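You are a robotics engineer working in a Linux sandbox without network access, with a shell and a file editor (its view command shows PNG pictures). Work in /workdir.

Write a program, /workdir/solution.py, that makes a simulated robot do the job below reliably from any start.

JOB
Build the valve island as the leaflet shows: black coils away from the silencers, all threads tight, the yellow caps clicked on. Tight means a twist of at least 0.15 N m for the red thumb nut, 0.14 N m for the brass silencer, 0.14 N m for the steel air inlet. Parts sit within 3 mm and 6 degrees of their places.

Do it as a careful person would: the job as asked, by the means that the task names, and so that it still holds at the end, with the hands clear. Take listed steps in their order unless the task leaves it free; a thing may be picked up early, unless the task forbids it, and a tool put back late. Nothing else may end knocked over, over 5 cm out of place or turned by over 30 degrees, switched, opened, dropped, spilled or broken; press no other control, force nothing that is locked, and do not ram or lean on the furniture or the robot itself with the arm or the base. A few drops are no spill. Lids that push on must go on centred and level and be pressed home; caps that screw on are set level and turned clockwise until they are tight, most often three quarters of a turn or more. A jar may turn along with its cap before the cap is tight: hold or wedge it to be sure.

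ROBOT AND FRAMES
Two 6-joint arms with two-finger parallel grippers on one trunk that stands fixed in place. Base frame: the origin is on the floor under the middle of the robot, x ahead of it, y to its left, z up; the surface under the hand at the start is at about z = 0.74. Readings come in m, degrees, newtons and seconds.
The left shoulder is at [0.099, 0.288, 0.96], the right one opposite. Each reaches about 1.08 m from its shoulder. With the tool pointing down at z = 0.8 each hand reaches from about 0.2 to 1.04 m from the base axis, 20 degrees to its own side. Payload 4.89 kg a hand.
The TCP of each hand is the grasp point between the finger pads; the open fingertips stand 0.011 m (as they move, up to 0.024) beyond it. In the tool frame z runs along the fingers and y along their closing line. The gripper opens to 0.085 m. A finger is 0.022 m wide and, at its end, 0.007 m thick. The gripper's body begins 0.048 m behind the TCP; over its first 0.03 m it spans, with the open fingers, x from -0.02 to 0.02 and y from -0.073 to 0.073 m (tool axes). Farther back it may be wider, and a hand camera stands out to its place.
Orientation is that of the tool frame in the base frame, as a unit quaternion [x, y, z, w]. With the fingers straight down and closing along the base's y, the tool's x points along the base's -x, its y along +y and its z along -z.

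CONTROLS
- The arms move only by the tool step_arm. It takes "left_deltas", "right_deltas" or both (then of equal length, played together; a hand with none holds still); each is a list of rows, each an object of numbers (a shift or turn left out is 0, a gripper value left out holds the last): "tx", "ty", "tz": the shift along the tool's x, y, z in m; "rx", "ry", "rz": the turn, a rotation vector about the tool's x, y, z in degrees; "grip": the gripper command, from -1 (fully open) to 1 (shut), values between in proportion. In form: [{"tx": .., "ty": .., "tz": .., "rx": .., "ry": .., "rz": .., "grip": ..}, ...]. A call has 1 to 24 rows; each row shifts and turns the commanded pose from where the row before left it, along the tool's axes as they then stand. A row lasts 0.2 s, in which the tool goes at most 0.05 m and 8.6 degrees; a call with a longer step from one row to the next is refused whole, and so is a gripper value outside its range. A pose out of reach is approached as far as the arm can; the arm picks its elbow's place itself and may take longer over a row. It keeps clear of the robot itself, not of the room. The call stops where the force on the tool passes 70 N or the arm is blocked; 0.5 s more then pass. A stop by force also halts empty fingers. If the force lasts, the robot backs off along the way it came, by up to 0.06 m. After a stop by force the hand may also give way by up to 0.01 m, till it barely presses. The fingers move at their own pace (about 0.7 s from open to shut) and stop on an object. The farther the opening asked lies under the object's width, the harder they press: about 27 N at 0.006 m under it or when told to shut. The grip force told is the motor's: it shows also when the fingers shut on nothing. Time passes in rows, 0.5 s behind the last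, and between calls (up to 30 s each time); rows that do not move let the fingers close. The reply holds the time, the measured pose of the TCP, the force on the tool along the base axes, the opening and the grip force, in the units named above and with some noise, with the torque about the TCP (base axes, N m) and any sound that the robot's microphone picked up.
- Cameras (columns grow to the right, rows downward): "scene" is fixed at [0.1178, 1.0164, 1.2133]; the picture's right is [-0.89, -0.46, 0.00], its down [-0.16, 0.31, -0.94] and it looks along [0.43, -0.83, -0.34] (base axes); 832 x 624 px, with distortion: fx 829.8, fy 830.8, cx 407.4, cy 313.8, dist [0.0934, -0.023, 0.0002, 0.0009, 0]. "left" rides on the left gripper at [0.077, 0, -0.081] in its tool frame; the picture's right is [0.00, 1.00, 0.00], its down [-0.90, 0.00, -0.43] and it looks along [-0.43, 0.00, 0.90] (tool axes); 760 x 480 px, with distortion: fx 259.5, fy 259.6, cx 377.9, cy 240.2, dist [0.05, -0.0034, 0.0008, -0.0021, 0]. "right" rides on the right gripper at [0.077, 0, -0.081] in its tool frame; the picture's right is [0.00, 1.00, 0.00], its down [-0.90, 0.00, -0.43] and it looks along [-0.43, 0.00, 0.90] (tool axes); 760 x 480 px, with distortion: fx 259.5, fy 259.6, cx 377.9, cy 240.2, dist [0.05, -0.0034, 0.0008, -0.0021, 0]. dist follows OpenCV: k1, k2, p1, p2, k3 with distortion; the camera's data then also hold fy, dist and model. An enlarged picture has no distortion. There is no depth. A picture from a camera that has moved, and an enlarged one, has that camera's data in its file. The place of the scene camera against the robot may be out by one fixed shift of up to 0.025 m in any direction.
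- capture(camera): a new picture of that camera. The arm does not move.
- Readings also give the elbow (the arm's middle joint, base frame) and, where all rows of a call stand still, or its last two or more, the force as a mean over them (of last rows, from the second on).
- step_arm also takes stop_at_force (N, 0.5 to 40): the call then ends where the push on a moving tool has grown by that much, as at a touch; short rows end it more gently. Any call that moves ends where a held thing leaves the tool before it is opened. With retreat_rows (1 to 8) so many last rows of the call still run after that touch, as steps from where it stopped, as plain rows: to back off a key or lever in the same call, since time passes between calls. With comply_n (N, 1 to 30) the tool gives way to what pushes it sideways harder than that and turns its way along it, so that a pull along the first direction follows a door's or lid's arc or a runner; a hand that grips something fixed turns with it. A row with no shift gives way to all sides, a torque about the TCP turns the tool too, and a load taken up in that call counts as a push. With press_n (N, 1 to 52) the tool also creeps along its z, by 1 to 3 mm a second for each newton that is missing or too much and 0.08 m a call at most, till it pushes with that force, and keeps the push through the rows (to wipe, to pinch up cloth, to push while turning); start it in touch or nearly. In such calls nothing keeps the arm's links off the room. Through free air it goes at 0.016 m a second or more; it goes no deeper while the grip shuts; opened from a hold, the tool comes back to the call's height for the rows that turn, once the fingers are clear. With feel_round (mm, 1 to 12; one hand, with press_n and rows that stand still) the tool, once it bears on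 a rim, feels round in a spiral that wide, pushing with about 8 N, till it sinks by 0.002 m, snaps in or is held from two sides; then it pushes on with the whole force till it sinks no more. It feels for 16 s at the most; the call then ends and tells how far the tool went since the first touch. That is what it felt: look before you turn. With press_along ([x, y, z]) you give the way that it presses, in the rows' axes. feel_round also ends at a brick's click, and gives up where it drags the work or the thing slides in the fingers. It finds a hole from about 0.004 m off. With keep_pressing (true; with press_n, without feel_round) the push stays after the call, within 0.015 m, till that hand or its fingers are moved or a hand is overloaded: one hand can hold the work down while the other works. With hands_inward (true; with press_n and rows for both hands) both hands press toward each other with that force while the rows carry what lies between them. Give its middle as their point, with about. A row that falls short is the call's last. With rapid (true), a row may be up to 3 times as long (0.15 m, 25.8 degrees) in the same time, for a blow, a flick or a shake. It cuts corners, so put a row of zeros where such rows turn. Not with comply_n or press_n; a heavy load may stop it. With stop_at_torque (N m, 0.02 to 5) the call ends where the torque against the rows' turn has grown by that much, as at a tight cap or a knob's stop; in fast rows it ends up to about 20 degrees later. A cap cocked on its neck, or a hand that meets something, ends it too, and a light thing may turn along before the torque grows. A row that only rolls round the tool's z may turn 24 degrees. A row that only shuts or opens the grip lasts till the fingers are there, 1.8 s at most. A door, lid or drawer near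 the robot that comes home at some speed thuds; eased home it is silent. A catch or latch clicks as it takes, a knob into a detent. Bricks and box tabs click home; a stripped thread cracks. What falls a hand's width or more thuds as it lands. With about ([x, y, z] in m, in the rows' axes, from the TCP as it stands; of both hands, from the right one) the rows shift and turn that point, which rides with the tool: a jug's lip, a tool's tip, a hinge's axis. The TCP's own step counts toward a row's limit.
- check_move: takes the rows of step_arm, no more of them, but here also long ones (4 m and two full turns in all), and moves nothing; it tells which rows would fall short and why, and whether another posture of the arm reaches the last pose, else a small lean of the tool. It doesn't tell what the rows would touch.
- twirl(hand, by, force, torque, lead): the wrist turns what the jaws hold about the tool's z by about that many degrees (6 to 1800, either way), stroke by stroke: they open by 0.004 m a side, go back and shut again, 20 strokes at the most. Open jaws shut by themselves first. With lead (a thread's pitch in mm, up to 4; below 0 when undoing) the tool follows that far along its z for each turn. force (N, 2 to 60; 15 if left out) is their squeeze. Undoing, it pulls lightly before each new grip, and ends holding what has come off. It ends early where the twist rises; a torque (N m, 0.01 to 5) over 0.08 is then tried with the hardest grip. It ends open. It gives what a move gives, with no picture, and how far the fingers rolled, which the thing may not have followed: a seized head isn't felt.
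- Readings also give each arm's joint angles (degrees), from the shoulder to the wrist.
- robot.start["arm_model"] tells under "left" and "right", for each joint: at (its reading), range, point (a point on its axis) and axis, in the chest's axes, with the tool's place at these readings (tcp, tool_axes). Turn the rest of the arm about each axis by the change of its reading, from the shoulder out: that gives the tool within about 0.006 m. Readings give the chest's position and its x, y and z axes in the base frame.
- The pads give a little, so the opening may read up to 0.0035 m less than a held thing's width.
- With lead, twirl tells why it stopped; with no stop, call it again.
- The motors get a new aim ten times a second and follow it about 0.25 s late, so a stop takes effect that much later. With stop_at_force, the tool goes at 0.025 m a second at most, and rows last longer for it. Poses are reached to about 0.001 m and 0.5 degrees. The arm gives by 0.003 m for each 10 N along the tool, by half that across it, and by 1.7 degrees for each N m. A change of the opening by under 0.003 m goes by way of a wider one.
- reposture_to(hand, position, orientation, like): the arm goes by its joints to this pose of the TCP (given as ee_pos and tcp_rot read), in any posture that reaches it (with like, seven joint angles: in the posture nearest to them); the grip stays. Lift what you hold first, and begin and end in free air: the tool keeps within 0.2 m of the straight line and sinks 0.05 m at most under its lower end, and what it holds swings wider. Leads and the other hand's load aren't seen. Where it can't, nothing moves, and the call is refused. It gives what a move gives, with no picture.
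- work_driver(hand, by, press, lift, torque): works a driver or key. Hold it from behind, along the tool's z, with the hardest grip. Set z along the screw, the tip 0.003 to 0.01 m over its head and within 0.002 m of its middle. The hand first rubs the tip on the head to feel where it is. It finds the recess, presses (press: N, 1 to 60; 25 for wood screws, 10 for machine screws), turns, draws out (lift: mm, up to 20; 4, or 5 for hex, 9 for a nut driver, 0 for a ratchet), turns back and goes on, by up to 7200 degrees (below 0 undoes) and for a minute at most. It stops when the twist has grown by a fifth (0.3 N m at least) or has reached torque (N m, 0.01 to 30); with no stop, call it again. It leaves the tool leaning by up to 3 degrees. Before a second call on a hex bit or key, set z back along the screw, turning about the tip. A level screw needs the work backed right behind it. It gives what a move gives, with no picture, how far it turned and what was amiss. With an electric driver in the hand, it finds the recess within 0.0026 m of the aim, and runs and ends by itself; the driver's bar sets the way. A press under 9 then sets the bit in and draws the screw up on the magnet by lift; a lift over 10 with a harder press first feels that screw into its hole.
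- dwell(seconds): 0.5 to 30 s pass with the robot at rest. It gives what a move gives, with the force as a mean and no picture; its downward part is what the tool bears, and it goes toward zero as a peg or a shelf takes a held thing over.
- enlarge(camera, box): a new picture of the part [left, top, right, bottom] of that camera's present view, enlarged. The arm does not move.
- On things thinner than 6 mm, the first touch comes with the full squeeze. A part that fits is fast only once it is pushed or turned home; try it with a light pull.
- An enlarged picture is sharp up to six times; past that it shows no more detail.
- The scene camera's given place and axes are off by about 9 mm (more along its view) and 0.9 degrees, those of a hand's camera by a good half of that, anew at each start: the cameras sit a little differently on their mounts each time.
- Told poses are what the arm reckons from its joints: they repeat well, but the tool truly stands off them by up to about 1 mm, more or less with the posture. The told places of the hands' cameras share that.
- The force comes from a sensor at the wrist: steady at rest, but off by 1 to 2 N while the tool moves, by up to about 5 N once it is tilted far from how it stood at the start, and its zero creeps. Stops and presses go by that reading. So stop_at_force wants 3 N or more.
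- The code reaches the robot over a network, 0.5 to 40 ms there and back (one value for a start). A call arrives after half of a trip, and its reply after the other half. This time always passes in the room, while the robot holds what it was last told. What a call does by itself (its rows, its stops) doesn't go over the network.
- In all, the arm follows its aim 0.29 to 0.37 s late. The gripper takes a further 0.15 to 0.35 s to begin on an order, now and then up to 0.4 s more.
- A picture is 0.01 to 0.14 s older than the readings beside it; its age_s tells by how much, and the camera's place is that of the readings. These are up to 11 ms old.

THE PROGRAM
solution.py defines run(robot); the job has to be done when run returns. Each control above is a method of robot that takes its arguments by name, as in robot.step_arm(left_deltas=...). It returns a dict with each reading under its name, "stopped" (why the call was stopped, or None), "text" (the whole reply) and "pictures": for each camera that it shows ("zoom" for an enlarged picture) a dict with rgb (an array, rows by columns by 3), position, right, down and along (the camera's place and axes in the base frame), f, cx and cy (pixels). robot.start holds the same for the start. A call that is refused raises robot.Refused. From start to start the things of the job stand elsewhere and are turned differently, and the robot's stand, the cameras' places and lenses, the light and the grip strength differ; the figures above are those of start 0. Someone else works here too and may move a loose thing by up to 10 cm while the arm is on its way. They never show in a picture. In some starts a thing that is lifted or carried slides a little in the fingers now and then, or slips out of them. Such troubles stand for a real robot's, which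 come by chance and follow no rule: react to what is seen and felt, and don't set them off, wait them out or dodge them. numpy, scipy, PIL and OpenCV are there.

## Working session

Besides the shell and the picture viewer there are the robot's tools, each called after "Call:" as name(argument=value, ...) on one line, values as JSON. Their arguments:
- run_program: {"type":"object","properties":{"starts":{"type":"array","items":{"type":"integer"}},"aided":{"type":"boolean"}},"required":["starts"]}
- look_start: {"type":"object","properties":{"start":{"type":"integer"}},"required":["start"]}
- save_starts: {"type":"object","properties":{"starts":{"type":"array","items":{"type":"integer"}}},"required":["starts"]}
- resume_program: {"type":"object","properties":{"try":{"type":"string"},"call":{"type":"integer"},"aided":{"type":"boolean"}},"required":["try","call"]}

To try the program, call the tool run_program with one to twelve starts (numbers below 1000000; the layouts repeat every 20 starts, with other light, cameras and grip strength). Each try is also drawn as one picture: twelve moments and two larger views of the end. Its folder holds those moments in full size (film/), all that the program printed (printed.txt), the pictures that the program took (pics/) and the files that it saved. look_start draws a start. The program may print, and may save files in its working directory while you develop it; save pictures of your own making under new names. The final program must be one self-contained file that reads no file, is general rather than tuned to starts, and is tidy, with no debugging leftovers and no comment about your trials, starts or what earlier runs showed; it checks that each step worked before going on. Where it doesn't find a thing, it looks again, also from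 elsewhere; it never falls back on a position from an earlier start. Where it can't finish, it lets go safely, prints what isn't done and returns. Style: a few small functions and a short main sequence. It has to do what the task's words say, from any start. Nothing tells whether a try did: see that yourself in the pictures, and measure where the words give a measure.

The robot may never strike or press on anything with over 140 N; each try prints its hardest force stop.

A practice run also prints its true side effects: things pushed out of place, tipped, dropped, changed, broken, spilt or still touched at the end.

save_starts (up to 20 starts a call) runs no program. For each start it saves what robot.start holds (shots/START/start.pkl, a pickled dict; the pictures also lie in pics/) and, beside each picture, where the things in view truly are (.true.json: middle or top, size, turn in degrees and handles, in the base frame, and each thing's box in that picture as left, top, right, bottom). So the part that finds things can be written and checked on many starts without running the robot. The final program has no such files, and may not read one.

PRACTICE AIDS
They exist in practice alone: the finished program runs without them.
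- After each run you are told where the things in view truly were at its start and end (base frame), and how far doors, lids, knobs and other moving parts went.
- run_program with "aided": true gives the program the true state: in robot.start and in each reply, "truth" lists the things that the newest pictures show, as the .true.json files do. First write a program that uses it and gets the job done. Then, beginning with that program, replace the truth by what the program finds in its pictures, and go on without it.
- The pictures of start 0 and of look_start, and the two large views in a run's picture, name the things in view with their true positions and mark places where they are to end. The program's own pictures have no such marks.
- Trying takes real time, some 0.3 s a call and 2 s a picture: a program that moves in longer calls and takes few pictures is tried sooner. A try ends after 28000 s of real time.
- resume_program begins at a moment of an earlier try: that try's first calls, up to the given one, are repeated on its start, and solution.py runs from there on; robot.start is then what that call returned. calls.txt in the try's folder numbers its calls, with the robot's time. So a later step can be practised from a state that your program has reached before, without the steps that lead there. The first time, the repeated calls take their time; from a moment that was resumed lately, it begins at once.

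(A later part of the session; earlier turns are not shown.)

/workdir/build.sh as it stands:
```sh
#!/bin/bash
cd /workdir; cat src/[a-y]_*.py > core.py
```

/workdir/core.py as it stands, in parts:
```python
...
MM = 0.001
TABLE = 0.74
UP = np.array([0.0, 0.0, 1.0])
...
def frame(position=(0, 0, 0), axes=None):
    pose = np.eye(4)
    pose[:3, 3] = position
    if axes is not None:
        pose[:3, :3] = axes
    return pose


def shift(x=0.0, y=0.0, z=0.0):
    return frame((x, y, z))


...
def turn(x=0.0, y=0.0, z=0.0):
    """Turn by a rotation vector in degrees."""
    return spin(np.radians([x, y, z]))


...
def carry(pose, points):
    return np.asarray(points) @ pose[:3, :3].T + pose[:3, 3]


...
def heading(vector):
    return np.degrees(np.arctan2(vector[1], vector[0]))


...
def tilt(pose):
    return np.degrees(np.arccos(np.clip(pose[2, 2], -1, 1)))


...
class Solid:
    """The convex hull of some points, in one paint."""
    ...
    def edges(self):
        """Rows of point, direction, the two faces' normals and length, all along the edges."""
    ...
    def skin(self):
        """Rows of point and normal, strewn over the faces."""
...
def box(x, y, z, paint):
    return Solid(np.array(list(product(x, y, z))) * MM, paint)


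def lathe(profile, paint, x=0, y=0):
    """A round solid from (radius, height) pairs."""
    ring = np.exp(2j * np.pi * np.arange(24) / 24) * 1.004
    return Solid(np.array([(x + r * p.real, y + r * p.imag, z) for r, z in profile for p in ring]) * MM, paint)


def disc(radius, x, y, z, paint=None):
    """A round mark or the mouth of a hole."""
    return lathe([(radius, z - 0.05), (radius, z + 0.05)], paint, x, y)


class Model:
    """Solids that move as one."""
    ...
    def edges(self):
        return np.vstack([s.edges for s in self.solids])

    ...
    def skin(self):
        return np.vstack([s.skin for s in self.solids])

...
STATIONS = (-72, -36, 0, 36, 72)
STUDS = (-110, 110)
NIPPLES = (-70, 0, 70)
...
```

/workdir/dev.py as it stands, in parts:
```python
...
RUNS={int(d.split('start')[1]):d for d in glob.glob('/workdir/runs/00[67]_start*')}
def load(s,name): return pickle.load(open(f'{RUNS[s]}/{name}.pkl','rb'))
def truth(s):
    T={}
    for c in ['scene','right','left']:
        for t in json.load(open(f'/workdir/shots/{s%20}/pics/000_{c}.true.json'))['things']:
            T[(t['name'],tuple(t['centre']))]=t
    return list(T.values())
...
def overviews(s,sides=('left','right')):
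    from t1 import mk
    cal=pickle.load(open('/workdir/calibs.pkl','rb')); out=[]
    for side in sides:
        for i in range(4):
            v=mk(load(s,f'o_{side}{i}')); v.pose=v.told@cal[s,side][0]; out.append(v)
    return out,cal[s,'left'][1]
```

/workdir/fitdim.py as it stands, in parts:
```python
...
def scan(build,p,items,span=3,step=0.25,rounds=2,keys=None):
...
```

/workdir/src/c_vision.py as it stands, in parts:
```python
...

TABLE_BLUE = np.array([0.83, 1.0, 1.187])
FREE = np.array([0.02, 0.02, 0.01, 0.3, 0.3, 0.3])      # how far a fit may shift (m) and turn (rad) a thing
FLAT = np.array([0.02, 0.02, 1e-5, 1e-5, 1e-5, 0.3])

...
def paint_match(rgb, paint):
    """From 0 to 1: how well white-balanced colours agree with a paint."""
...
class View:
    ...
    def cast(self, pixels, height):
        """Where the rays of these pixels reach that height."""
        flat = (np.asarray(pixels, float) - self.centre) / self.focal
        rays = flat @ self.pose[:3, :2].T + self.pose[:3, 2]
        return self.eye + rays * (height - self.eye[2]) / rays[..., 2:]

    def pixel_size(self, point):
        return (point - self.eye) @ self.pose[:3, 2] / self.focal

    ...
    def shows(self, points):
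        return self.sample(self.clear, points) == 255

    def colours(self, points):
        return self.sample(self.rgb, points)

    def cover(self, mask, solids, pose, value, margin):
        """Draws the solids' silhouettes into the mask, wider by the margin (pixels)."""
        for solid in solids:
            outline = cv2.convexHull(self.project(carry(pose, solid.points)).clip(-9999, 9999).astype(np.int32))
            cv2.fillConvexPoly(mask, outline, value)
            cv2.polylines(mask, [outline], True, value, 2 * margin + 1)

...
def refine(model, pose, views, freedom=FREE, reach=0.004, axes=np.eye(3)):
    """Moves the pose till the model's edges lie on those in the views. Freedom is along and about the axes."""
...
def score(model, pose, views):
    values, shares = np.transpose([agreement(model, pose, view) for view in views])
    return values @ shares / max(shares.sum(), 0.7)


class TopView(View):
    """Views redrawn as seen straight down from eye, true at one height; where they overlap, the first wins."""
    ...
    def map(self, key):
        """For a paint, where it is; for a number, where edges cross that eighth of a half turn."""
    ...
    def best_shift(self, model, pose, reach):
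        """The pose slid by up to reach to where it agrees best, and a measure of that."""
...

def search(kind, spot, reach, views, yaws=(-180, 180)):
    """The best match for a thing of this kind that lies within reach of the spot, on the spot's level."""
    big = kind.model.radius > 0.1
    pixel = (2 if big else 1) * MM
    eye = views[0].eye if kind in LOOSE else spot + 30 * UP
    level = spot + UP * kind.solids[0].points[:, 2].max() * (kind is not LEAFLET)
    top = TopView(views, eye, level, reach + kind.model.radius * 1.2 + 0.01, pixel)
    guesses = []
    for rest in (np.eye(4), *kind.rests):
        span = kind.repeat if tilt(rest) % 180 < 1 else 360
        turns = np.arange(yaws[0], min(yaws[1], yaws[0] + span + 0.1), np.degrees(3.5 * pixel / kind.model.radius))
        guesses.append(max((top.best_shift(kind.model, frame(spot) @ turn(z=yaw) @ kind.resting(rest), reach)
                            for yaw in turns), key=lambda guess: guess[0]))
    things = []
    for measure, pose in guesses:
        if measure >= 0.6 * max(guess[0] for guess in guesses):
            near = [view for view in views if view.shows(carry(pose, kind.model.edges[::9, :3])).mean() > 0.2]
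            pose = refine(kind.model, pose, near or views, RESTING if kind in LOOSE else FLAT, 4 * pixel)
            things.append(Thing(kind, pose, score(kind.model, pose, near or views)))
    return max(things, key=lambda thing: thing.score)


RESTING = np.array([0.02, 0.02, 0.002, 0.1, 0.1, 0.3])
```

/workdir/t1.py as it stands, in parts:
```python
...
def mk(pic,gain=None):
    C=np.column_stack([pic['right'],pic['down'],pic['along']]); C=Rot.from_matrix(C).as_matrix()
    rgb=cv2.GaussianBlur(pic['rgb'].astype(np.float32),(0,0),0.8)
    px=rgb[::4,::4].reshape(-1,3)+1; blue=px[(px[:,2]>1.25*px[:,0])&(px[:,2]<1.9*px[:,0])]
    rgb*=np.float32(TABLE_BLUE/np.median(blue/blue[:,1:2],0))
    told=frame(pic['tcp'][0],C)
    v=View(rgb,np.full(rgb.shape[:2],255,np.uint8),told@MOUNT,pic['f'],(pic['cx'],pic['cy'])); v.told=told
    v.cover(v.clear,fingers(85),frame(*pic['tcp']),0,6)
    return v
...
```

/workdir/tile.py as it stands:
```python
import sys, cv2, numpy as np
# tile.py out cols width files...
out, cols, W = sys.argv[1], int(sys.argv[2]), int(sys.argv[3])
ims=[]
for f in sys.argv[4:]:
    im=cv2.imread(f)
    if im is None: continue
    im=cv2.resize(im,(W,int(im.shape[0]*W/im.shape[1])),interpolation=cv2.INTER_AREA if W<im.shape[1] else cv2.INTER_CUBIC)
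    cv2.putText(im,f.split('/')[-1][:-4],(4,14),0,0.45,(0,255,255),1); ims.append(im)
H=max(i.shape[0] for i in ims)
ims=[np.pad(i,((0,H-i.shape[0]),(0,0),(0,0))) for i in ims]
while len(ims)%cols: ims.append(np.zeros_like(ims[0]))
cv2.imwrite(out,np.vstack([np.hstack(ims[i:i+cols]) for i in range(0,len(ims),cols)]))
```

View /workdir/view/t.png

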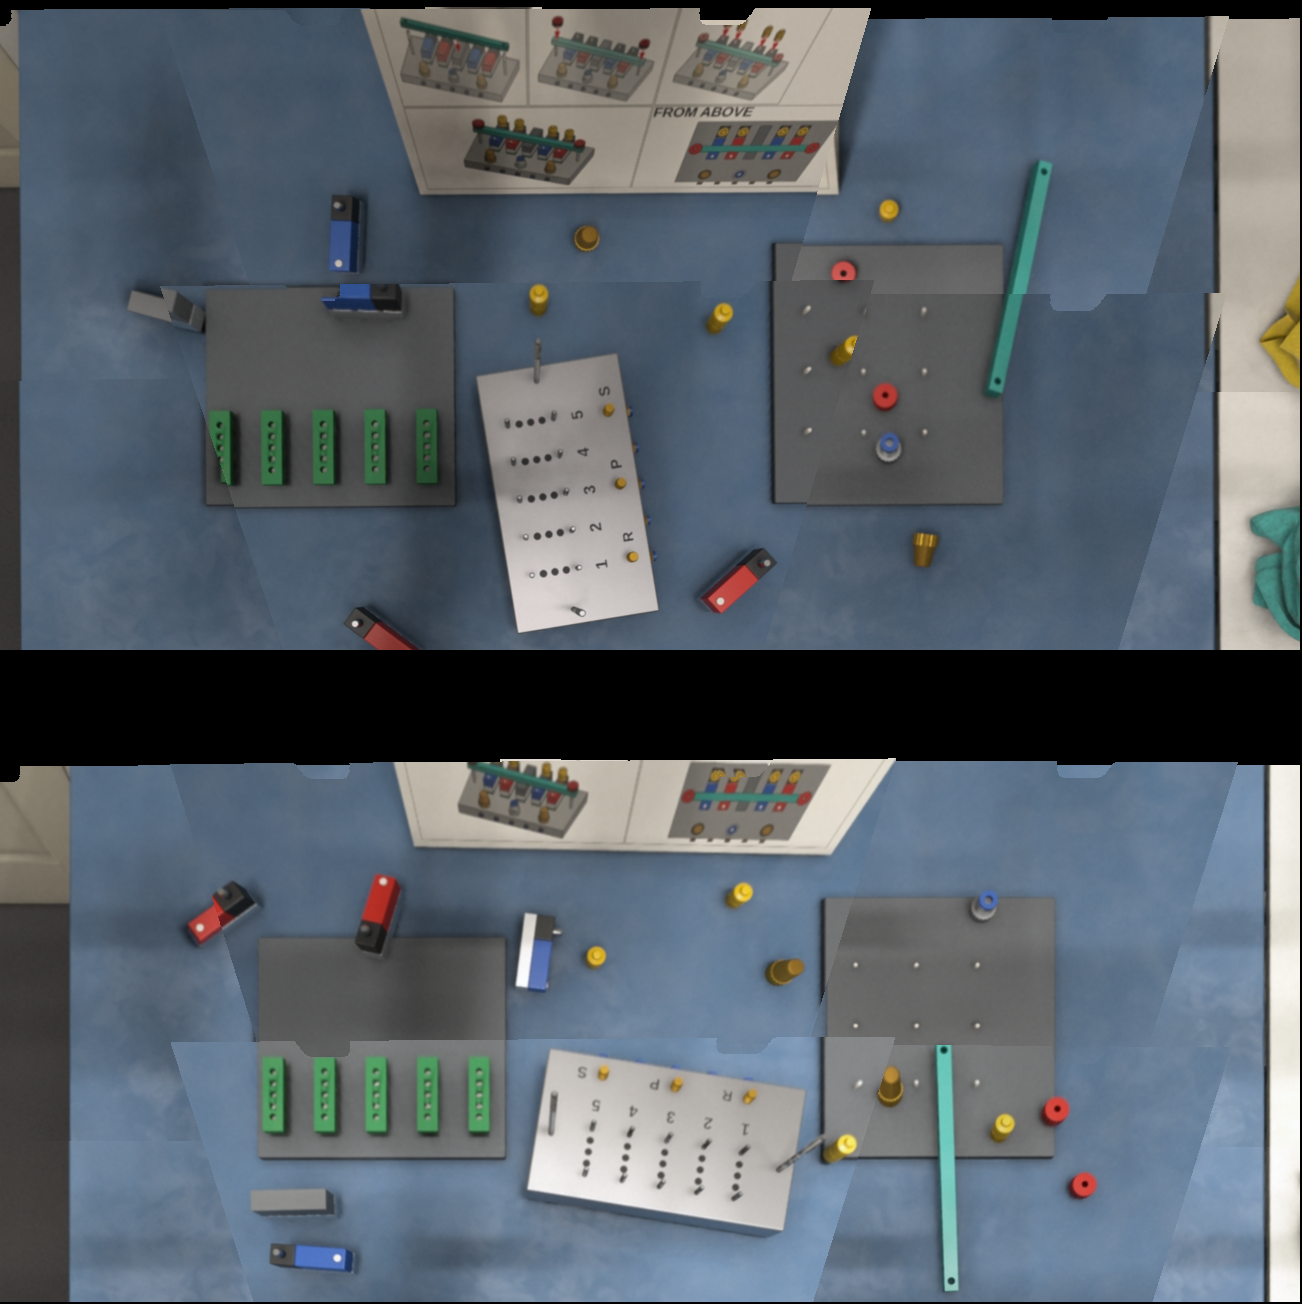

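```bash
cd /workdir; python tile.py view/t.png 2 760 runs/005_start1/{g_obl,v_obl,b_obl,s_obl,s_obl2,s_obl3}.png
```

```text
(no output)
```

View /workdir/view/t.png

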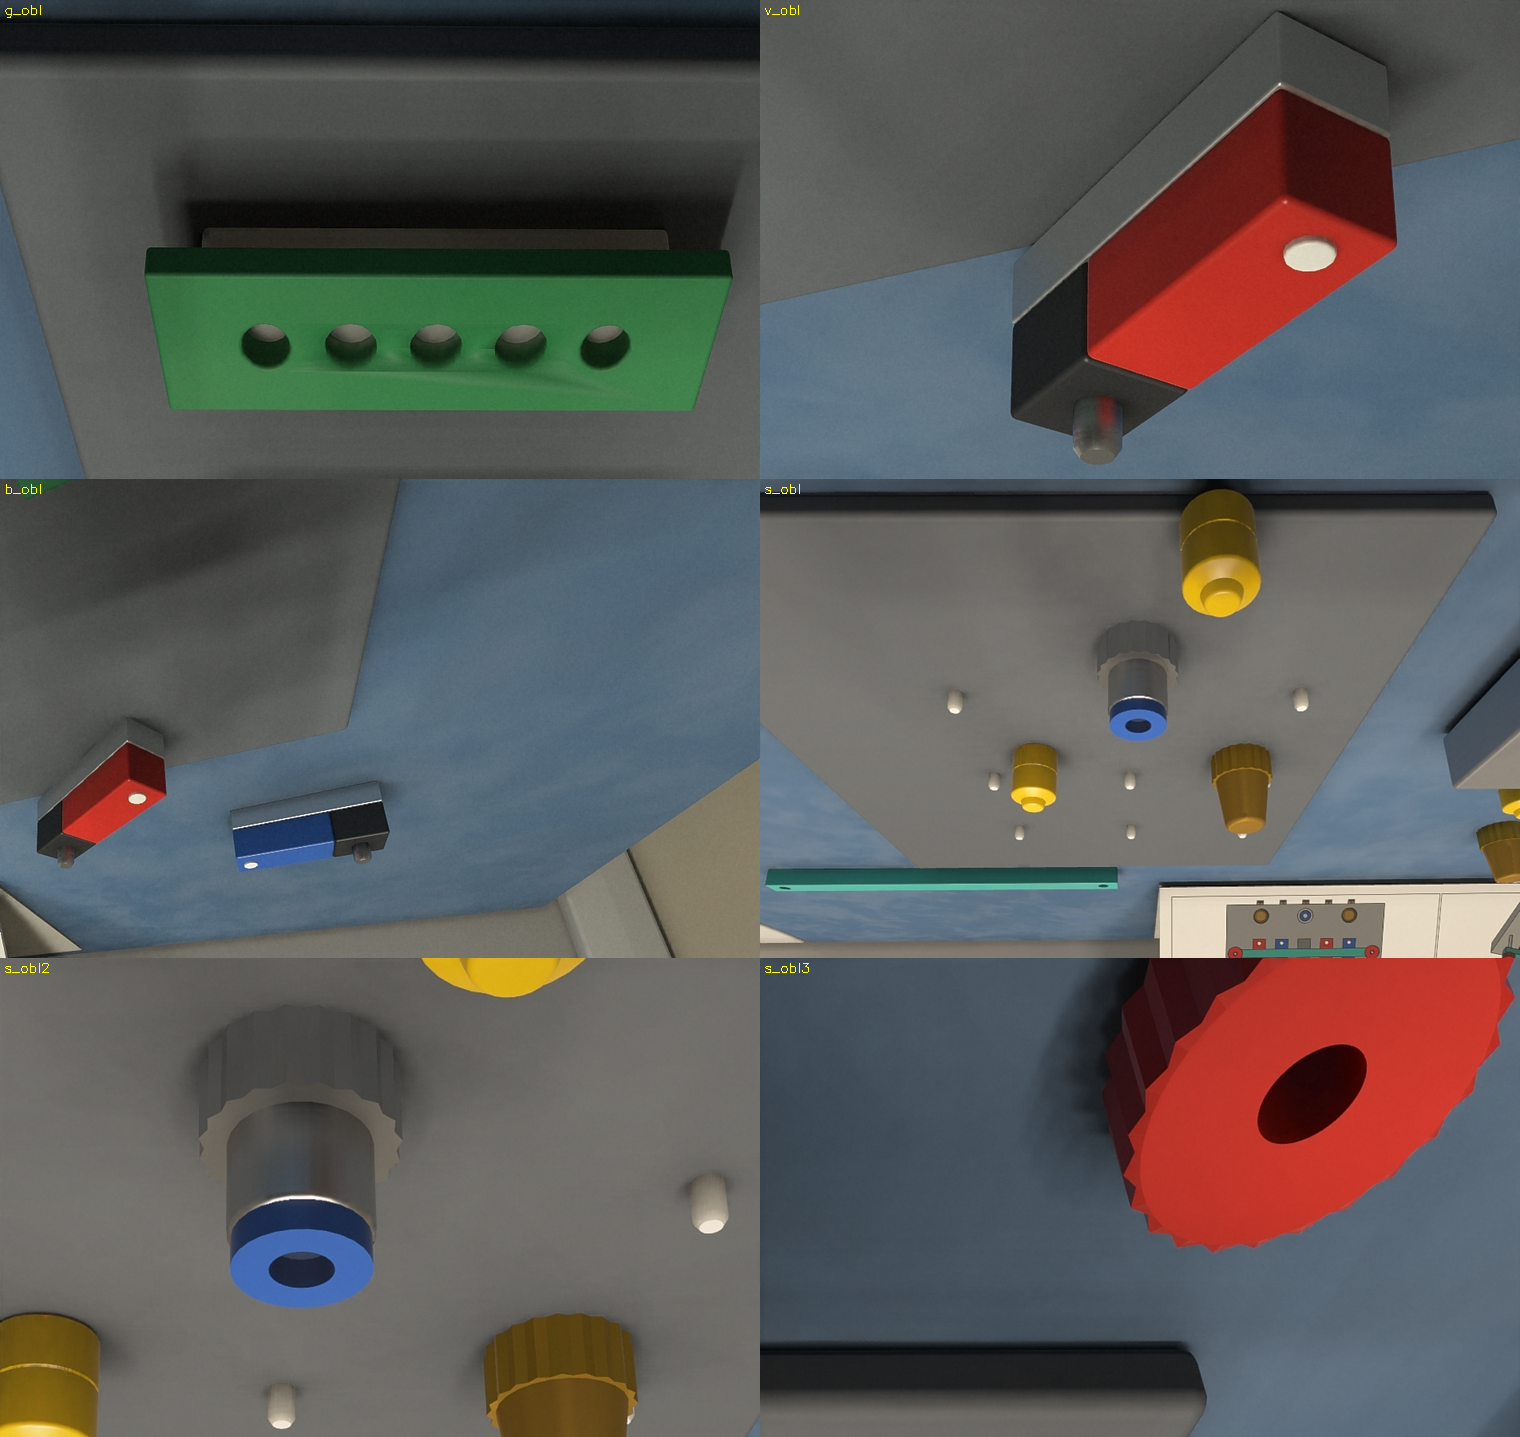

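```bash
cd /workdir; cat > t2.py <<'EOF'
from t1 import *
st=pickle.load(open('shots/0/start.pkl','rb'))
print(st.keys()); print(st['arm_model']['left']); print({k:v for k,v in st['pictures']['left'].items() if k!='rgb'}); print(st['chest position'] if 'chest position' in st else '')
def slack(p,sg):
    W=np.array(p)+[0,0,0.2425]-[0.06,sg*0.42,0.96]; r=np.sqrt(W[0]**2+W[1]**2-0.134**2)-0.1
    return 0.8165-np.hypot(r,W[2])
for s in range(20):
    tm=[t for t in truth(s) if 'manifold' in t['name']][0]; Tm=frame(tm['centre'][:2]+[0.74])@turn(z=tm['yaw'])@shift(0,0.026)
    P=carry(Tm,np.array([(x,-74,90) for x in NIPPLES]+[(x,-12,130) for x in STUDS]+[(x,26,110) for x in STATIONS])*MM)
    print(s,tm['centre'],tm['foot_top_z'],tm['yaw'],[int(1e3*max(slack(p,1),slack(p,-1))) for p in P])
EOF
python t2.py
```

```text
dict_keys(['stopped', 'text', 'clock', 'left_ee_pos', 'left_tcp_rot', 'left_ft_force', 'left_moment', 'left_opening', 'left_grasp_force', 'left_joint angles', 'left_elbow', 'right_ee_pos', 'right_tcp_rot', 'right_ft_force', 'right_moment', 'right_opening', 'right_grasp_force', 'right_joint angles', 'right_elbow', 'chest position', 'chest axes', 'pictures', 'arm_model'])
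{'at': [-16.24, 4.39, 0.0, 103.64, 108.03, 90.01, -16.23], 'range': [[-170.0, 170.0], [-95.0, 112.0], [0.0, 0.0], [2.0, 164.0], [-66.0, 273.0], [-170.0, 170.0], [-175.0, 175.0]], 'point': [[0.06, 0.42, 0.0], [0.0986, 0.2875, 0.0], [0.0986, 0.2875, 0.0], [0.0932, 0.4224, 0.4238], [0.4511, 0.5266, 0.3024], [0.4866, 0.4047, 0.3024], [0.5826, 0.4327, 0.2024]], 'axis': [[0.0, 0.0, -1.0], [-0.2797, 0.9601, 0.0], [0.0, 0.0, 0.0], [-0.2797, 0.9601, 0.0], [0.2797, -0.9601, 0.0], [0.9601, 0.2797, 0.0], [0.0001, -0.0002, 1.0]], 'slides': [False, False, False, False, False, False, False], 'tcp': [0.5826, 0.4327, 0.0603], 'tool_axes': [[-1.0, -0.0002, 0.0001], [-0.0002, 1.0, 0.0002], [-0.0001, 0.0002, -1.0]]}
{'position': array([0.5053, 0.4333, 1.1018]), 'right': array([-0.002 ,  1.    ,  0.0001]), 'down': array([0.9027, 0.0018, 0.4302]), 'along': array([ 0.4302,  0.001 , -0.9027]), 'f': 259.5, 'cx': 377.9, 'cy': 240.2, 'fy': 259.6, 'dist': array([ 0.05  , -0.0034,  0.0008, -0.0021,  0.    ]), 'model': 'radial', 'age_s': 0.022}
[-0.0001, -0.0001, 0.9601]
0 [0.517, 0.133, 0.785] [0.74, 0.83] 9.0 [393, 346, 294, 451, 289, 460, 433, 405, 376, 347]
1 [0.599, 0.14, 0.785] [0.74, 0.83] -90.0 [384, 353, 315, 329, 232, 287, 274, 260, 244, 226]
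2 [0.602, 0.09, 0.785] [0.74, 0.83] 152.0 [215, 285, 355, 165, 380, 203, 239, 274, 309, 345]
3 [0.786, 0.072, 0.785] [0.74, 0.83] 170.0 [56, 125, 193, -2, 205, 26, 60, 94, 128, 162]
4 [0.613, -0.015, 0.785] [0.74, 0.83] -61.0 [298, 280, 286, 298, 215, 252, 221, 189, 181, 182]
5 [0.62, 0.04, 0.785] [0.74, 0.83] 81.0 [209, 198, 223, 272, 284, 277, 266, 284, 299, 313]
6 [0.73, -0.059, 0.785] [0.74, 0.83] -93.0 [172, 198, 234, 128, 187, 81, 91, 109, 126, 141]
7 [0.603, 0.024, 0.785] [0.74, 0.83] -88.0 [327, 283, 297, 286, 256, 240, 221, 201, 191, 209]
8 [0.689, -0.018, 0.785] [0.74, 0.83] -85.0 [233, 214, 246, 197, 194, 149, 129, 122, 137, 150]
9 [0.599, 0.123, 0.785] [0.74, 0.83] -28.0 [370, 300, 231, 400, 184, 368, 332, 297, 261, 225]
10 [0.681, 0.142, 0.785] [0.74, 0.83] -92.0 [307, 282, 251, 248, 169, 207, 197, 186, 172, 157]
11 [0.725, 0.023, 0.785] [0.74, 0.83] -15.0 [201, 155, 105, 244, 34, 222, 188, 153, 117, 82]
12 [0.645, 0.035, 0.785] [0.74, 0.83] -90.0 [296, 258, 258, 250, 218, 204, 188, 170, 152, 171]
13 [0.654, 0.045, 0.785] [0.74, 0.83] -4.0 [250, 195, 140, 307, 115, 299, 267, 235, 202, 169]
14 [0.732, -0.009, 0.785] [0.74, 0.83] -178.0 [87, 147, 206, 32, 223, 86, 119, 151, 183, 215]
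15 [0.472, -0.029, 0.785] [0.74, 0.83] -99.0 [389, 378, 435, 347, 409, 302, 285, 312, 339, 364]
16 [0.65, 0.143, 0.785] [0.74, 0.83] 150.0 [191, 261, 330, 150, 365, 193, 229, 264, 300, 336]
17 [0.699, 0.084, 0.785] [0.74, 0.83] -26.0 [263, 193, 123, 296, 79, 264, 228, 192, 156, 120]
18 [0.684, -0.006, 0.785] [0.74, 0.83] 1.0 [254, 194, 132, 249, 70, 247, 218, 188, 157, 126]
19 [0.52, 0.082, 0.785] [0.74, 0.83] -59.0 [430, 364, 301, 426, 237, 383, 352, 320, 289, 256]
```

```bash
cd /workdir; cat > t2.py <<'EOF'
from t1 import *
for s in range(20):
    st=pickle.load(open(f'shots/{s}/start.pkl','rb')); o=''
    for side in ('left','right'):
        px=cv2.blur(st['pictures'][side]['rgb'],(5,5))[::4,::4].reshape(-1,3)+1.0
        blue=px[(px[:,2]>1.25*px[:,0])&(px[:,2]<1.9*px[:,0])]; a=np.median(blue/blue[:,1:2],0)
        px=px[px.sum(1)>120]; r=px[:,2]/px[:,0]; b=px[r>np.percentile(r,65)]; b=np.median(b/b[:,1:2],0)
        o+=f'{len(blue)/len(px):.2f} {a} {b} '
        if s in RUNS:
            px=cv2.blur(load(s,f'o_{side}0')['rgb'],(5,5))[::4,::4].reshape(-1,3)+1.0
            blue=px[(px[:,2]>1.25*px[:,0])&(px[:,2]<1.9*px[:,0])]; o+=f'{np.median(blue/blue[:,1:2],0)} '
        o+='| '
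    print(s,o)
EOF
python t2.py; cat > t3.py <<'EOF'
from fitdim import *
# mats, pegs, ribs, leaflet: relative to the middle gasket
items=[]
for s in (0,5,13,7,9,11):
    vs,man=overviews(s)
    g=[t for t in truth(s) if 'gasket' in t['name']]; c=np.mean([t['centre'] for t in g],0)
    items+=[(v,frame([c[0],c[1],0.74])) for v in vs]
a=scan(lambda x0,x1,y0,y1:[box((x0,x1),(y0,y1),(7.9,8),None)],dict(x0=-55,x1=165,y0=-132,y1=118),items,6,0.5)
b=scan(lambda x0,x1,y0,y1:[box((x0,x1),(y0,y1),(7.9,8),None)],dict(x0=-54,x1=206,y0=-680,y1=-450),items,8,0.5)
p=scan(lambda x,y,h:[lathe([(2.4,8),(2.4,h-1.5),(1.5,h)],None,x+i,y+j) for i in(-60,0,60) for j in (-60,0,60)],dict(x=78,y=-542,h=15),items,8,1)
EOF
python t3.py
```

```text
0 0.44 [0.7826 1.     1.2184] [0.7789 1.     1.2222] [0.7857 1.     1.2143] | 0.52 [0.8061 1.     1.2   ] [0.7981 1.     1.2062] [0.8077 1.     1.1923] | 
1 0.63 [0.8145 1.     1.1438] [0.8062 1.     1.1513] | 0.51 [0.8496 1.     1.1333] [0.8429 1.     1.1385] | 
2 0.52 [0.775  1.     1.2308] [0.7684 1.     1.2385] [0.7698 1.     1.2308] | 0.64 [0.8033 1.     1.1982] [0.7937 1.     1.2069] [0.8074 1.     1.189 ] | 
3 0.57 [0.8218 1.     1.2059] [0.8142 1.     1.213 ] [0.8218 1.     1.2043] | 0.60 [0.8091 1.     1.2245] [0.8    1.     1.2321] [0.8077 1.     1.2212] | 
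4 0.48 [0.81   1.     1.2105] [0.8041 1.     1.2157] [0.8148 1.     1.2054] | 0.64 [0.8161 1.     1.1809] [0.8081 1.     1.1881] [0.825  1.     1.1695] | 
5 0.54 [0.84   1.     1.1343] [0.8319 1.     1.1405] [0.8462 1.     1.1301] | 0.52 [0.8359 1.     1.1732] [0.8283 1.     1.1794] [0.8431 1.     1.1655] | 
6 0.49 [0.7829 1.     1.2137] [0.7778 1.     1.219 ] [0.7869 1.     1.2077] | 0.70 [0.8062 1.     1.1969] [0.7967 1.     1.2059] [0.8115 1.     1.1901] | 
7 0.51 [0.771  1.     1.2923] [0.7642 1.     1.2992] [0.7672 1.     1.2973] | 0.56 [0.7647 1.     1.2621] [0.7551 1.     1.2708] [0.764  1.     1.2577] | 
8 0.56 [0.7917 1.     1.2569] [0.7838 1.     1.264 ] [0.7876 1.     1.2569] | 0.57 [0.7831 1.     1.2436] [0.7738 1.     1.25  ] [0.7879 1.     1.2376] | 
9 0.44 [0.7985 1.     1.156 ] [0.7946 1.     1.16  ] [0.7949 1.     1.1569] | 0.55 [0.8    1.     1.1652] [0.7925 1.     1.1727] [0.8018 1.     1.1584] | 
10 0.68 [0.7586 1.     1.2768] [0.75   1.     1.2869] [0.7597 1.     1.2743] | 0.61 [0.7623 1.     1.2897] [0.7523 1.     1.2991] [0.7669 1.     1.2835] | 
11 0.55 [0.7816 1.     1.27  ] [0.7736 1.     1.2778] [0.7778 1.     1.27  ] | 0.63 [0.7677 1.     1.2841] [0.7558 1.     1.2935] [0.7714 1.     1.2804] | 
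12 0.36 [0.8115 1.     1.2014] [0.8106 1.     1.2017] [0.8182 1.     1.1949] | 0.60 [0.7736 1.     1.2022] [0.7647 1.     1.2105] [0.781  1.     1.1938] | 
13 0.51 [0.7978 1.     1.2135] [0.7913 1.     1.2188] [0.7982 1.     1.2137] | 0.61 [0.8125 1.     1.213 ] [0.8036 1.     1.2212] [0.8182 1.     1.2049] | 
14 0.66 [0.7876 1.     1.2062] [0.7778 1.     1.2157] [0.7909 1.     1.2019] | 0.56 [0.7843 1.     1.2277] [0.7765 1.     1.2346] [0.7885 1.     1.2222] | 
15 0.44 [0.8288 1.     1.1863] [0.8246 1.     1.19  ] | 0.53 [0.8554 1.     1.1939] [0.8476 1.     1.2   ] | 
16 0.49 [0.8561 1.     1.1667] [0.85   1.     1.1719] [0.8571 1.     1.1652] | 0.58 [0.8595 1.     1.168 ] [0.8519 1.     1.1739] [0.8621 1.     1.1607] | 
17 0.67 [0.7547 1.     1.2524] [0.7458 1.     1.2621] [0.7563 1.     1.25  ] | 0.59 [0.7755 1.     1.2151] [0.767  1.     1.2233] [0.7787 1.     1.2115] | 
18 0.50 [0.7951 1.     1.2019] [0.7887 1.     1.2075] | 0.53 [0.77   1.     1.2111] [0.7629 1.     1.217 ] | 
19 0.45 [0.7917 1.     1.2066] [0.7868 1.     1.2114] | 0.53 [0.8288 1.     1.2021] [0.8218 1.     1.2095] | 
{'x0': -56.7, 'x1': 164.0, 'y0': -124.8, 'y1': 124.2} 0.536
{'x0': -55.07, 'x1': 203.43, 'y0': -674.87, 'y1': -444.87} 0.549
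{'x': 75.13, 'y': -534.87, 'h': 15.13} 0.576
```

```bash
cd /workdir; cat > src/b_parts.py <<'EOF'


# ---------------------------------------------------------------- the things of the job

@dataclass(eq=False)
class Kind:
    """A sort of thing. Its own frame has z up and the origin under its middle."""
    name: str
    solids: list
    paint: str                  # the colour that gives it away
    rests: tuple = ()           # turns into the ways it can lie, besides upright
    repeat: int = 360           # it looks the same after this turn about its z; 0 if it is round
    flips: bool = False         # top and bottom are alike
    holds: tuple = ()           # grips from above, best first: turn of the jaws, width, y and z of the fingertips
    core: float = 0             # height of the point that a slanting grip must cover
    entry: float = 0            # how far above its place it first meets its pins

    def __post_init__(self):
        self.model = Model(self.solids)

    def resting(self, rest):
        """The pose in which it lies that way, with its middle over the origin."""
        middle = carry(rest, self.model.middle)
        return shift(-middle[0], -middle[1], -carry(rest, self.model.points)[:, 2].min()) @ rest


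@dataclass(eq=False)
class Thing:
    kind: Kind
    pose: np.ndarray
    score: float = 0.0

    @property
    def middle(self):
        return carry(self.pose, self.kind.model.middle)

    @property
    def cloud(self):
        return carry(self.pose, self.kind.model.cloud)


STATIONS = (-72, -36, 0, 36, 72)
STUDS, STUD_ROW = (-110, 110), -12
NIPPLES, NIPPLE_ROW = (-70, 0, 70), -74
COIL_PIN = 26
ON_A_SIDE = (turn(y=90), turn(y=-90), turn(y=180))
ROLLED = (turn(x=90), turn(x=180))


def block(name, paint, repeat, *solids):
    foot = [box((-10, 10), (-36, 36), (0, 12), "metal"), *[disc(3.2, 0, y, 0) for y in (-22, 22)]]
    return Kind(name, [*solids, *foot], paint, ON_A_SIDE, repeat, core=15, entry=9,
                holds=((90, 72, 0, 12), (90, 72, 0, 19), (0, 20, 0, 23), (0, 20, 12, 23), (0, 20, -12, 23)))


def valve(name, paint):
    return block(name, paint, 360, box((-10, 10), (-36, 15), (12, 30), paint), box((-10, 10), (15, 36), (12, 30), "grey"),
                 disc(3.5, 0, -28, 30.5), lathe([(3.5, 30), (3.5, 38), (2.5, 39)], "metal", 0, COIL_PIN))


def all_round(width, *heights):
    return tuple((yaw, width, 0, z) for z in heights for yaw in range(0, 180, 15))


PORTS = Model([disc(3.35, x, y, 28) for x in STATIONS for y in (-11, 0, 11)])
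MANIFOLD = Kind("manifold", [
    box((-123.5, 123.5), (-91.5, 43.5), (0, 28), "metal"), *PORTS.solids,
    *[lathe([(2.4, 28), (2.4, 40.8), (1.5, 42)], None, x, y) for x in STATIONS for y in (-22, 22)],
    *[lathe([(2.7, 28), (3, 68), (3, 88), (2, 89.5)], None, x, STUD_ROW) for x in STUDS],
    *[lathe([(4.75, 28), (4.75, 35), (4, 37)], "brass", x, NIPPLE_ROW) for x in NIPPLES],
    *[box((x - 4, x + 4), (-99, -92), (9, 19), None) for x in STATIONS]], "metal")
GASKET_MAT = Kind("gasket mat", [box((-110, 110), (-125, 125), (0, 8), "grey"),
                                 *[box((-86, -24), (y - 6, y + 6), (8, 17), None) for y in range(-100, 101, 50)]], "grey")
PEG_MAT = Kind("peg mat", [
    box((-130, 130), (-115, 115), (0, 8), "grey"),
    *[lathe([(2.4, 8), (2.4, 13.5), (1.5, 15)], None, x, y) for x in (-60, 0, 60) for y in (-35, 25, 85)]], "grey")
LEAFLET = Kind("leaflet", [Solid(np.array([(x, y, z) for x, z in ((0, 0), (170, 245), (170, 0))
                                           for y in (-210, 210)]) * MM, "grey")], "grey")

GASKET = Kind("gasket", [box((-10, 10), (-36, 36), (0, 5), "green"),
                         *[disc(3.2, 0, y, 5) for y in (-22, -11, 0, 11, 22)]], "green", (), 180, True, entry=14,
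              core=4, holds=tuple((0, 20, y, 0.5) for y in (0, 9, -9, 18, -18)))
RED_VALVE, BLUE_VALVE = valve("red valve", "red"), valve("blue valve", "blue")
BLANK = block("blanking block", "pale", 180, box((-10, 10), (-36, 36), (12, 30), "grey"))
BAR = Kind("clamp bar", [box((-7, 7), (-120, 120), (0, 12), "teal"),
                         *[disc(3.6, 0, y, z) for y in STUDS for z in (0, 12)]], "teal", (), 180, True, entry=26.5,
           core=7, holds=tuple((0, 14, y, z) for z in (2, 6) for y in (18, -18, 0, 36, -36)))
SILENCER = Kind("silencer", [lathe([(11, 0), (11, 11)], "brass"), lathe([(9.5, 11), (7, 34)], "brass"),
                             disc(5, 0, 0, 0)], "brass", ROLLED, 0, core=8, entry=9, holds=all_round(22, 2, 5))
INLET = Kind("air inlet", [lathe([(7.5, 27), (7.5, 31)], "blue"), lathe([(11, 0), (11, 11)], "metal"),
                           lathe([(8, 11), (8, 27)], "metal"), disc(3.5, 0, 0, 31), disc(5, 0, 0, 0)],
             "blue", ROLLED, 0, core=8, entry=9, holds=all_round(22, 2, 5))
NUT = Kind("thumb nut", [lathe([(12, 0), (12, 11)], "red"), disc(3.3, 0, 0, 11), disc(3.3, 0, 0, 0)],
           "red", (turn(x=30), turn(x=60), turn(x=90)), 0, True, core=7, entry=14.5, holds=all_round(24, 2, 5))
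CAP = Kind("signal cap", [lathe([(9, 0), (9, 20)], "yellow"), lathe([(4.5, 20), (4.5, 25)], "yellow"),
                          disc(3.6, 0, 0, 0)], "yellow", ROLLED, 0, core=11, entry=9, holds=all_round(18, 5, 10))
LOOKALIKES = ((GASKET,), (BAR,), (RED_VALVE, NUT), (BLUE_VALVE, INLET), (SILENCER, CAP), (BLANK,))

# The leaflet's steps: each part with its place on the manifold.
JOB = [(kind, shift(x * MM, y * MM, z * MM) @ turn(z=90 * (kind is BAR))) for kind, x, y, z in (
    *[(kind, x, NIPPLE_ROW, 28) for kind, x in zip((SILENCER, INLET, SILENCER), NIPPLES)],
    *[(GASKET, x, 0, 28) for x in STATIONS],
    *[(kind, x, 0, 33) for kind, x in zip((BLUE_VALVE, RED_VALVE, BLANK, BLUE_VALVE, RED_VALVE), STATIONS)],
    (BAR, 0, STUD_ROW, 63),
    *[(NUT, x, STUD_ROW, 75) for x in STUDS],
    *[(CAP, x, COIL_PIN, 63) for x in STATIONS if x])]


# ---------------------------------------------------------------- the gripper

WIDE_OPEN = 0.085
DOWN = turn(y=180)


def fingertip(opening):
    """How far the fingertips stand beyond the TCP at this opening."""
    return np.sqrt(0.0575 ** 2 - (opening / 2 - 0.0057) ** 2) - 0.033


@lru_cache(maxsize=None)
def fingers(opening_mm):
    """Fingers, links and palm in the tool frame."""
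    gap, tip = opening_mm / 2, fingertip(opening_mm * MM) / MM
    outlines = [(11, [(gap, tip), (gap + 7.5, tip), (gap + 7.5, tip - 38), (gap, tip - 38)]),
                (11, [(gap, tip - 6), (gap + 12, tip - 6), (gap + 14, tip - 9), (gap + 14, tip - 38), (gap, tip - 38)]),
                (14, [(gap, tip - 33), (gap + 14, tip - 33), (gap + 33, tip - 38), (gap + 33, tip - 50),
                      (66, -58), (66, -88), (10, -80)]),
                (20, [(gap, tip - 52), (gap + 12, tip - 52), (22, -80), (6, -80)]),
                (20, [(0, -48), (24, -48), (42, -75), (42, -92), (0, -92)])]
    return Model([Solid(np.array([(x, side * y, z) for x in (-half, half) for y, z in outline]) * MM, None)
                  for half, outline in outlines for side in (-1, 1)])


WRIST = Model([lathe([(38, -90), (45, -180), (62, -200), (62, -300)], None),
               box((30, 100), (-15, 15), (-118, -72), None), box((-55, -30), (-20, 20), (-116, -74), None)])


@lru_cache(maxsize=None)
def hand_cloud(opening_mm):
    jaws = fingers(opening_mm)
    return np.vstack([jaws.edges[:, :3], jaws.skin[::3, :3], WRIST.cloud[::12]])
EOF
python - <<'EOF'
s=open('/workdir/src/c_vision.py').read()
s=s.replace('TABLE_BLUE = np.array([0.83, 1.0, 1.187])','TABLE_BLUE = np.array([0.822, 1.0, 1.195])')
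s=s.replace('FLAT = np.array([0.02, 0.02, 1e-5, 1e-5, 1e-5, 0.3])','RESTING = np.array([0.02, 0.02, 0.002, 0.1, 0.1, 0.3])\nFLAT = np.array([0.02, 0.02, 1e-5, 1e-5, 1e-5, 0.3])')
s=s[:s.index('def search(')]
s+='''def search(kind, spot, reach, views, yaws=(-180, 180)):
    """The best match for a thing of this kind that lies within reach of the spot, on the spot's level."""
    fixed = not kind.holds
    pixel = (2 if kind.model.radius > 0.1 else 1) * MM
    level = spot + UP * kind.solids[0].points[:, 2].max() * (kind is not LEAFLET)
    eye = spot + 30 * UP if fixed and len(views) > 1 else views[0].eye
    top = TopView(views, eye, level, reach + kind.model.radius * 1.2 + 0.01, pixel)
    guesses = []
    for rest in (np.eye(4), *kind.rests):
        span = kind.repeat if tilt(rest) % 180 < 1 else 360
        turns = np.arange(yaws[0], min(yaws[1], yaws[0] + span + 0.1), np.degrees(3.5 * pixel / kind.model.radius))
        guesses.append(max((top.best_shift(kind.model, frame(spot) @ turn(z=yaw) @ kind.resting(rest), reach)
                            for yaw in turns), key=lambda guess: guess[0]))
    best = max(guess[0] for guess in guesses)
    things = [fitted(Thing(kind, pose), views, FLAT if fixed else RESTING, 4 * pixel)
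              for measure, pose in guesses if measure >= 0.6 * best]
    return max(things, key=lambda thing: thing.score)


def fitted(thing, views, freedom, reach=0.004, axes=np.eye(3)):
    views = [view for view in views if view.share(thing) > 0.2] or views
    pose = refine(thing.kind.model, thing.pose, views, freedom, reach, axes)
    return Thing(thing.kind, pose, score(thing.kind.model, pose, views))


def blobs(view, paint, free):
    """The middle pixels of the patches in this paint, largest first."""
    pixel = (view.eye[2] - TABLE) / view.focal
    if paint == "pale":
        red, side = cv2.GaussianBlur(view.rgb[..., 0], (0, 0), 1.5), int(0.04 / pixel)
        match = paint_match(view.rgb, "grey") * (cv2.morphologyEx(red, cv2.MORPH_TOPHAT, np.ones((side, side))) > 0.1 * red)
    else:
        match = paint_match(view.rgb, paint)
    side = int((0.008 if paint == "pale" else 0.002) / pixel) + 1
    patches = cv2.morphologyEx((match > 0.45) * free, cv2.MORPH_OPEN, np.ones((side, side)))
    _, _, stats, middles = cv2.connectedComponentsWithStats(patches)
    areas = stats[1:, cv2.CC_STAT_AREA] * pixel ** 2
    return [middles[i + 1] for i in np.argsort(-areas) if areas[i] > (4e-4 if paint == "pale" else 6e-5)]
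'''
s=s.replace('''    def colours(self, points):''','''    def share(self, thing):
        """How much of the thing is in view."""
        return self.shows(carry(thing.pose, thing.kind.model.edges[::7, :3])).mean()

    def colours(self, points):''')
open('/workdir/src/c_vision.py','w').write(s)
EOF
cat > src/e_bench.py <<'EOF'


# ---------------------------------------------------------------- what is on the table

PLAIN = 0.45                    # the least score at which a thing counts as seen


class Heights:
    """The height of whatever stands on each square millimetre of the table."""
    CORNER, SIZE = np.array([0.1, -0.9]), (1200, 1800)

    def __init__(self, things):
        points = np.vstack([thing.cloud for thing in things])
        tops = np.full(self.SIZE, TABLE, np.float32)
        np.maximum.at(tops, self.cells(points), points[:, 2])
        self.maps = {0: cv2.morphologyEx(tops, cv2.MORPH_CLOSE, np.ones((5, 5)))}

    def cells(self, points):
        return tuple(((points[:, :2] - self.CORNER) / MM).round().astype(int).clip(0, np.subtract(self.SIZE, 1)).T)

    def under(self, points, margin=0):
        """The greatest height within margin (mm) of each point."""
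        if margin not in self.maps:
            shape = cv2.MORPH_ELLIPSE if margin < 6 else cv2.MORPH_RECT
            self.maps[margin] = cv2.dilate(self.maps[0], cv2.getStructuringElement(shape, (2 * margin + 1,) * 2))
        return self.maps[margin][self.cells(points)]

    def clear(self, points, margin, above=0.0):
        return (points[:, 2] > self.under(points, margin) + above).all()


class Bench:
    """What is known of the table: fixtures, the manifold with the parts on it, and the loose parts."""

    def __init__(self):
        self.fixtures, self.manifold, self.mounted, self.loose = [], None, [], []

    @property
    def island(self):
        return [self.manifold] + [Thing(kind, self.manifold.pose @ place) for kind, place in self.mounted]

    def heights(self, without=None):
        return Heights([thing for thing in self.fixtures + self.island + self.loose if thing is not without])

    def find_fixtures(self, views):
        """The mats lie to both sides of the manifold, and the leaflet stands behind them."""
        for kind, x, y in ((GASKET_MAT, 0.7, 0.3), (PEG_MAT, 0.7, -0.28), (LEAFLET, 0.9, 0.0)):
            spot = np.array([x, y, TABLE])
            self.fixtures.append(search(kind, spot, 0.2, nearest_first(views, spot), (-3, 4)))

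    def unexplained(self, view):
        """The pixels that show no known thing but a mat or the manifold's plate."""
        free = view.clear.copy()
        for thing in self.fixtures + self.island + self.loose:
            floor = thing.kind in (GASKET_MAT, PEG_MAT, MANIFOLD)
            margin = 0.015 if thing.kind is LEAFLET else 0.004
            view.cover(free, thing.kind.solids[floor:], thing.pose, 0, int(margin / view.pixel_size(thing.middle).clip(0.2 * MM)))
        return free

    def update(self, views):
        """Checks the loose parts that the views show, and finds those that are new there."""
        for number, thing in enumerate(self.loose):
            if max(view.share(thing) for view in views) > 0.8:
                self.loose[number] = fitted(thing, views, RESTING)
        self.loose = [thing for thing in self.loose if thing.score > PLAIN]
        floor = Heights(self.fixtures + self.island)
        for kinds, view in product(LOOKALIKES, views):
            for pixel in blobs(view, kinds[0].paint, self.unexplained(view)):
                self.admit(max((self.identify(kind, view, pixel, views, floor) for kind in kinds),
                               key=lambda thing: thing.score))

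    def identify(self, kind, view, pixel, views, floor):
        spot = view.cast(pixel, TABLE + 0.018)
        reach = kind.model.radius * 0.8 + 0.015
        for _ in range(2):
            level = np.median(floor.under(spot + np.mgrid[-4:5, -4:5, :1].reshape(3, -1).T * MM))
            if abs(level - spot[2]) > 0.002 or _ == 0:
                thing = search(kind, np.r_[spot[:2], level], reach, nearest_first(views, spot))
                spot, reach = np.r_[thing.middle[:2], level], 0.015
        return thing

    def admit(self, new):
        """Keeps the plainest of things that claim one spot, and no more of a kind than the job has."""
        if new.score > PLAIN and abs(new.middle[1] - self.fixtures[-1].middle[1]) < 0.6:
            things, self.loose = sorted(self.loose + [new], key=lambda thing: -thing.score), []
            for thing in things:
                kinds = [kind for kind, _ in self.mounted] + [other.kind for other in self.loose]
                if (kinds.count(thing.kind) < [kind for kind, _ in JOB].count(thing.kind)
                        and all(norm(other.middle - thing.middle) > 0.012 for other in self.loose)):
                    self.loose.append(thing)


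def nearest_first(views, spot):
    """The views in the order of how well they show the spot and what is round it."""
    ring = spot + np.array(list(product((-0.04, 0, 0.04), (-0.04, 0, 0.04), (0.0, 0.03))))
    return sorted(views, key=lambda view: norm(view.eye - spot) - view.shows(ring).mean())
EOF
./build.sh; sed -i 's/fingers(85),frame/fingers(85).solids,frame/; s/rgb\*=np.float32(TABLE_BLUE/rgb*=np.float32(np.array([0.83,1,1.187])/' t1.py
cat > t4.py <<'EOF'
from t1 import *
import sys
NAMES={'gasket':'gasket','red valve':'red blow','blue valve':'blue vac','blanking block':'blanking','clamp bar':'bar','signal cap':'cap'}
ims=[]
for s in (map(int,sys.argv[1:]) if len(sys.argv)>1 else sorted(RUNS)):
    t0=time.time(); vs,man=overviews(s)
    b=Bench(); b.manifold=Thing(MANIFOLD,man); b.find_fixtures(vs); t1=time.time(); b.update(vs)
    T=truth(s); g=np.mean([t['centre'] for t in T if 'gasket' in t['name']],0)
    print(s,f'{t1-t0:.1f} {time.time()-t1:.1f}s',len(b.loose),' '.join(f'{((f.pose[:2,3]-g[:2])*1e3).round()} {heading(f.pose[:,0]):.1f} {f.score:.2f}' for f in b.fixtures))
    o=''
    for k in [k for ks in LOOKALIKES for k in ks]:
        o+=' '+k.name.split()[-1][:5]+':'
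        L=[t for t in b.loose if t.kind is k]
        for t in L:
            tt=[x for x in T if NAMES.get(k.name,'?') in x['name']]
            e=min([norm(t.middle-x['centre']) for x in tt],default=0)*1e3
            o+=f' {t.score*100:.0f}'+(f'/e{e:.0f}' if e>3 else '')+(f'/t{tilt(t.pose):.0f}' if tilt(t.pose)>6 else '')
        o+=' MISSING'*([k2 for k2,_ in JOB].count(k)-len(L))
    print('   ',o)
    pickle.dump([(t.kind.name,t.pose,t.score) for t in b.loose+b.fixtures],open(f'view/found{s}.pkl','wb'))
EOF
python t4.py 0 5 13 7
```

```text
0 1.1 30.7s 15 [55. -0.] 0.4 0.37 [  74. -559.] 0.4 0.53 [ 257. -297.] -0.0 0.42
     gaske: 61 59 58 57 56 bar: 57/t7 valve: 51 MISSING nut: 76 56 valve: MISSING MISSING inlet: 56 silen: 63/t179 MISSING cap: 64/t179 51/t177 50/t179 MISSING block: 60/e4
5 0.9 44.7s 18 [55.  1.] -0.1 0.33 [  75. -560.] 0.1 0.57 [ 255. -240.] -1.1 0.45
     gaske: 70 70 69 68 67 bar: 60/t11 valve: 46 MISSING nut: 77 68 valve: 74/t90 54 inlet: 55 silen: 56 MISSING cap: 69 69 68 68 block: 56
13 0.9 24.6s 11 [55. -1.] 0.0 0.33 [  75. -561.] -0.1 0.48 [-62. -72.] -3.4 0.11
     gaske: MISSING MISSING MISSING MISSING MISSING bar: 62 valve: MISSING MISSING nut: 68 52 valve: 47 46 inlet: MISSING silen: 53 53 cap: 60 54 49 MISSING block: 66/e338/t6
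7 0.9 32.4s 14 [55.  1.] -0.0 0.45 [  76. -559.] 0.1 0.59 [ 239. -144.] 0.7 0.32
     gaske: 75 73 MISSING MISSING MISSING bar: 81 valve: 51 MISSING nut: 67/t85 55/t59 valve: 58 55 inlet: MISSING silen: 70 50 cap: 63 61 45 MISSING block: 65/t8
```

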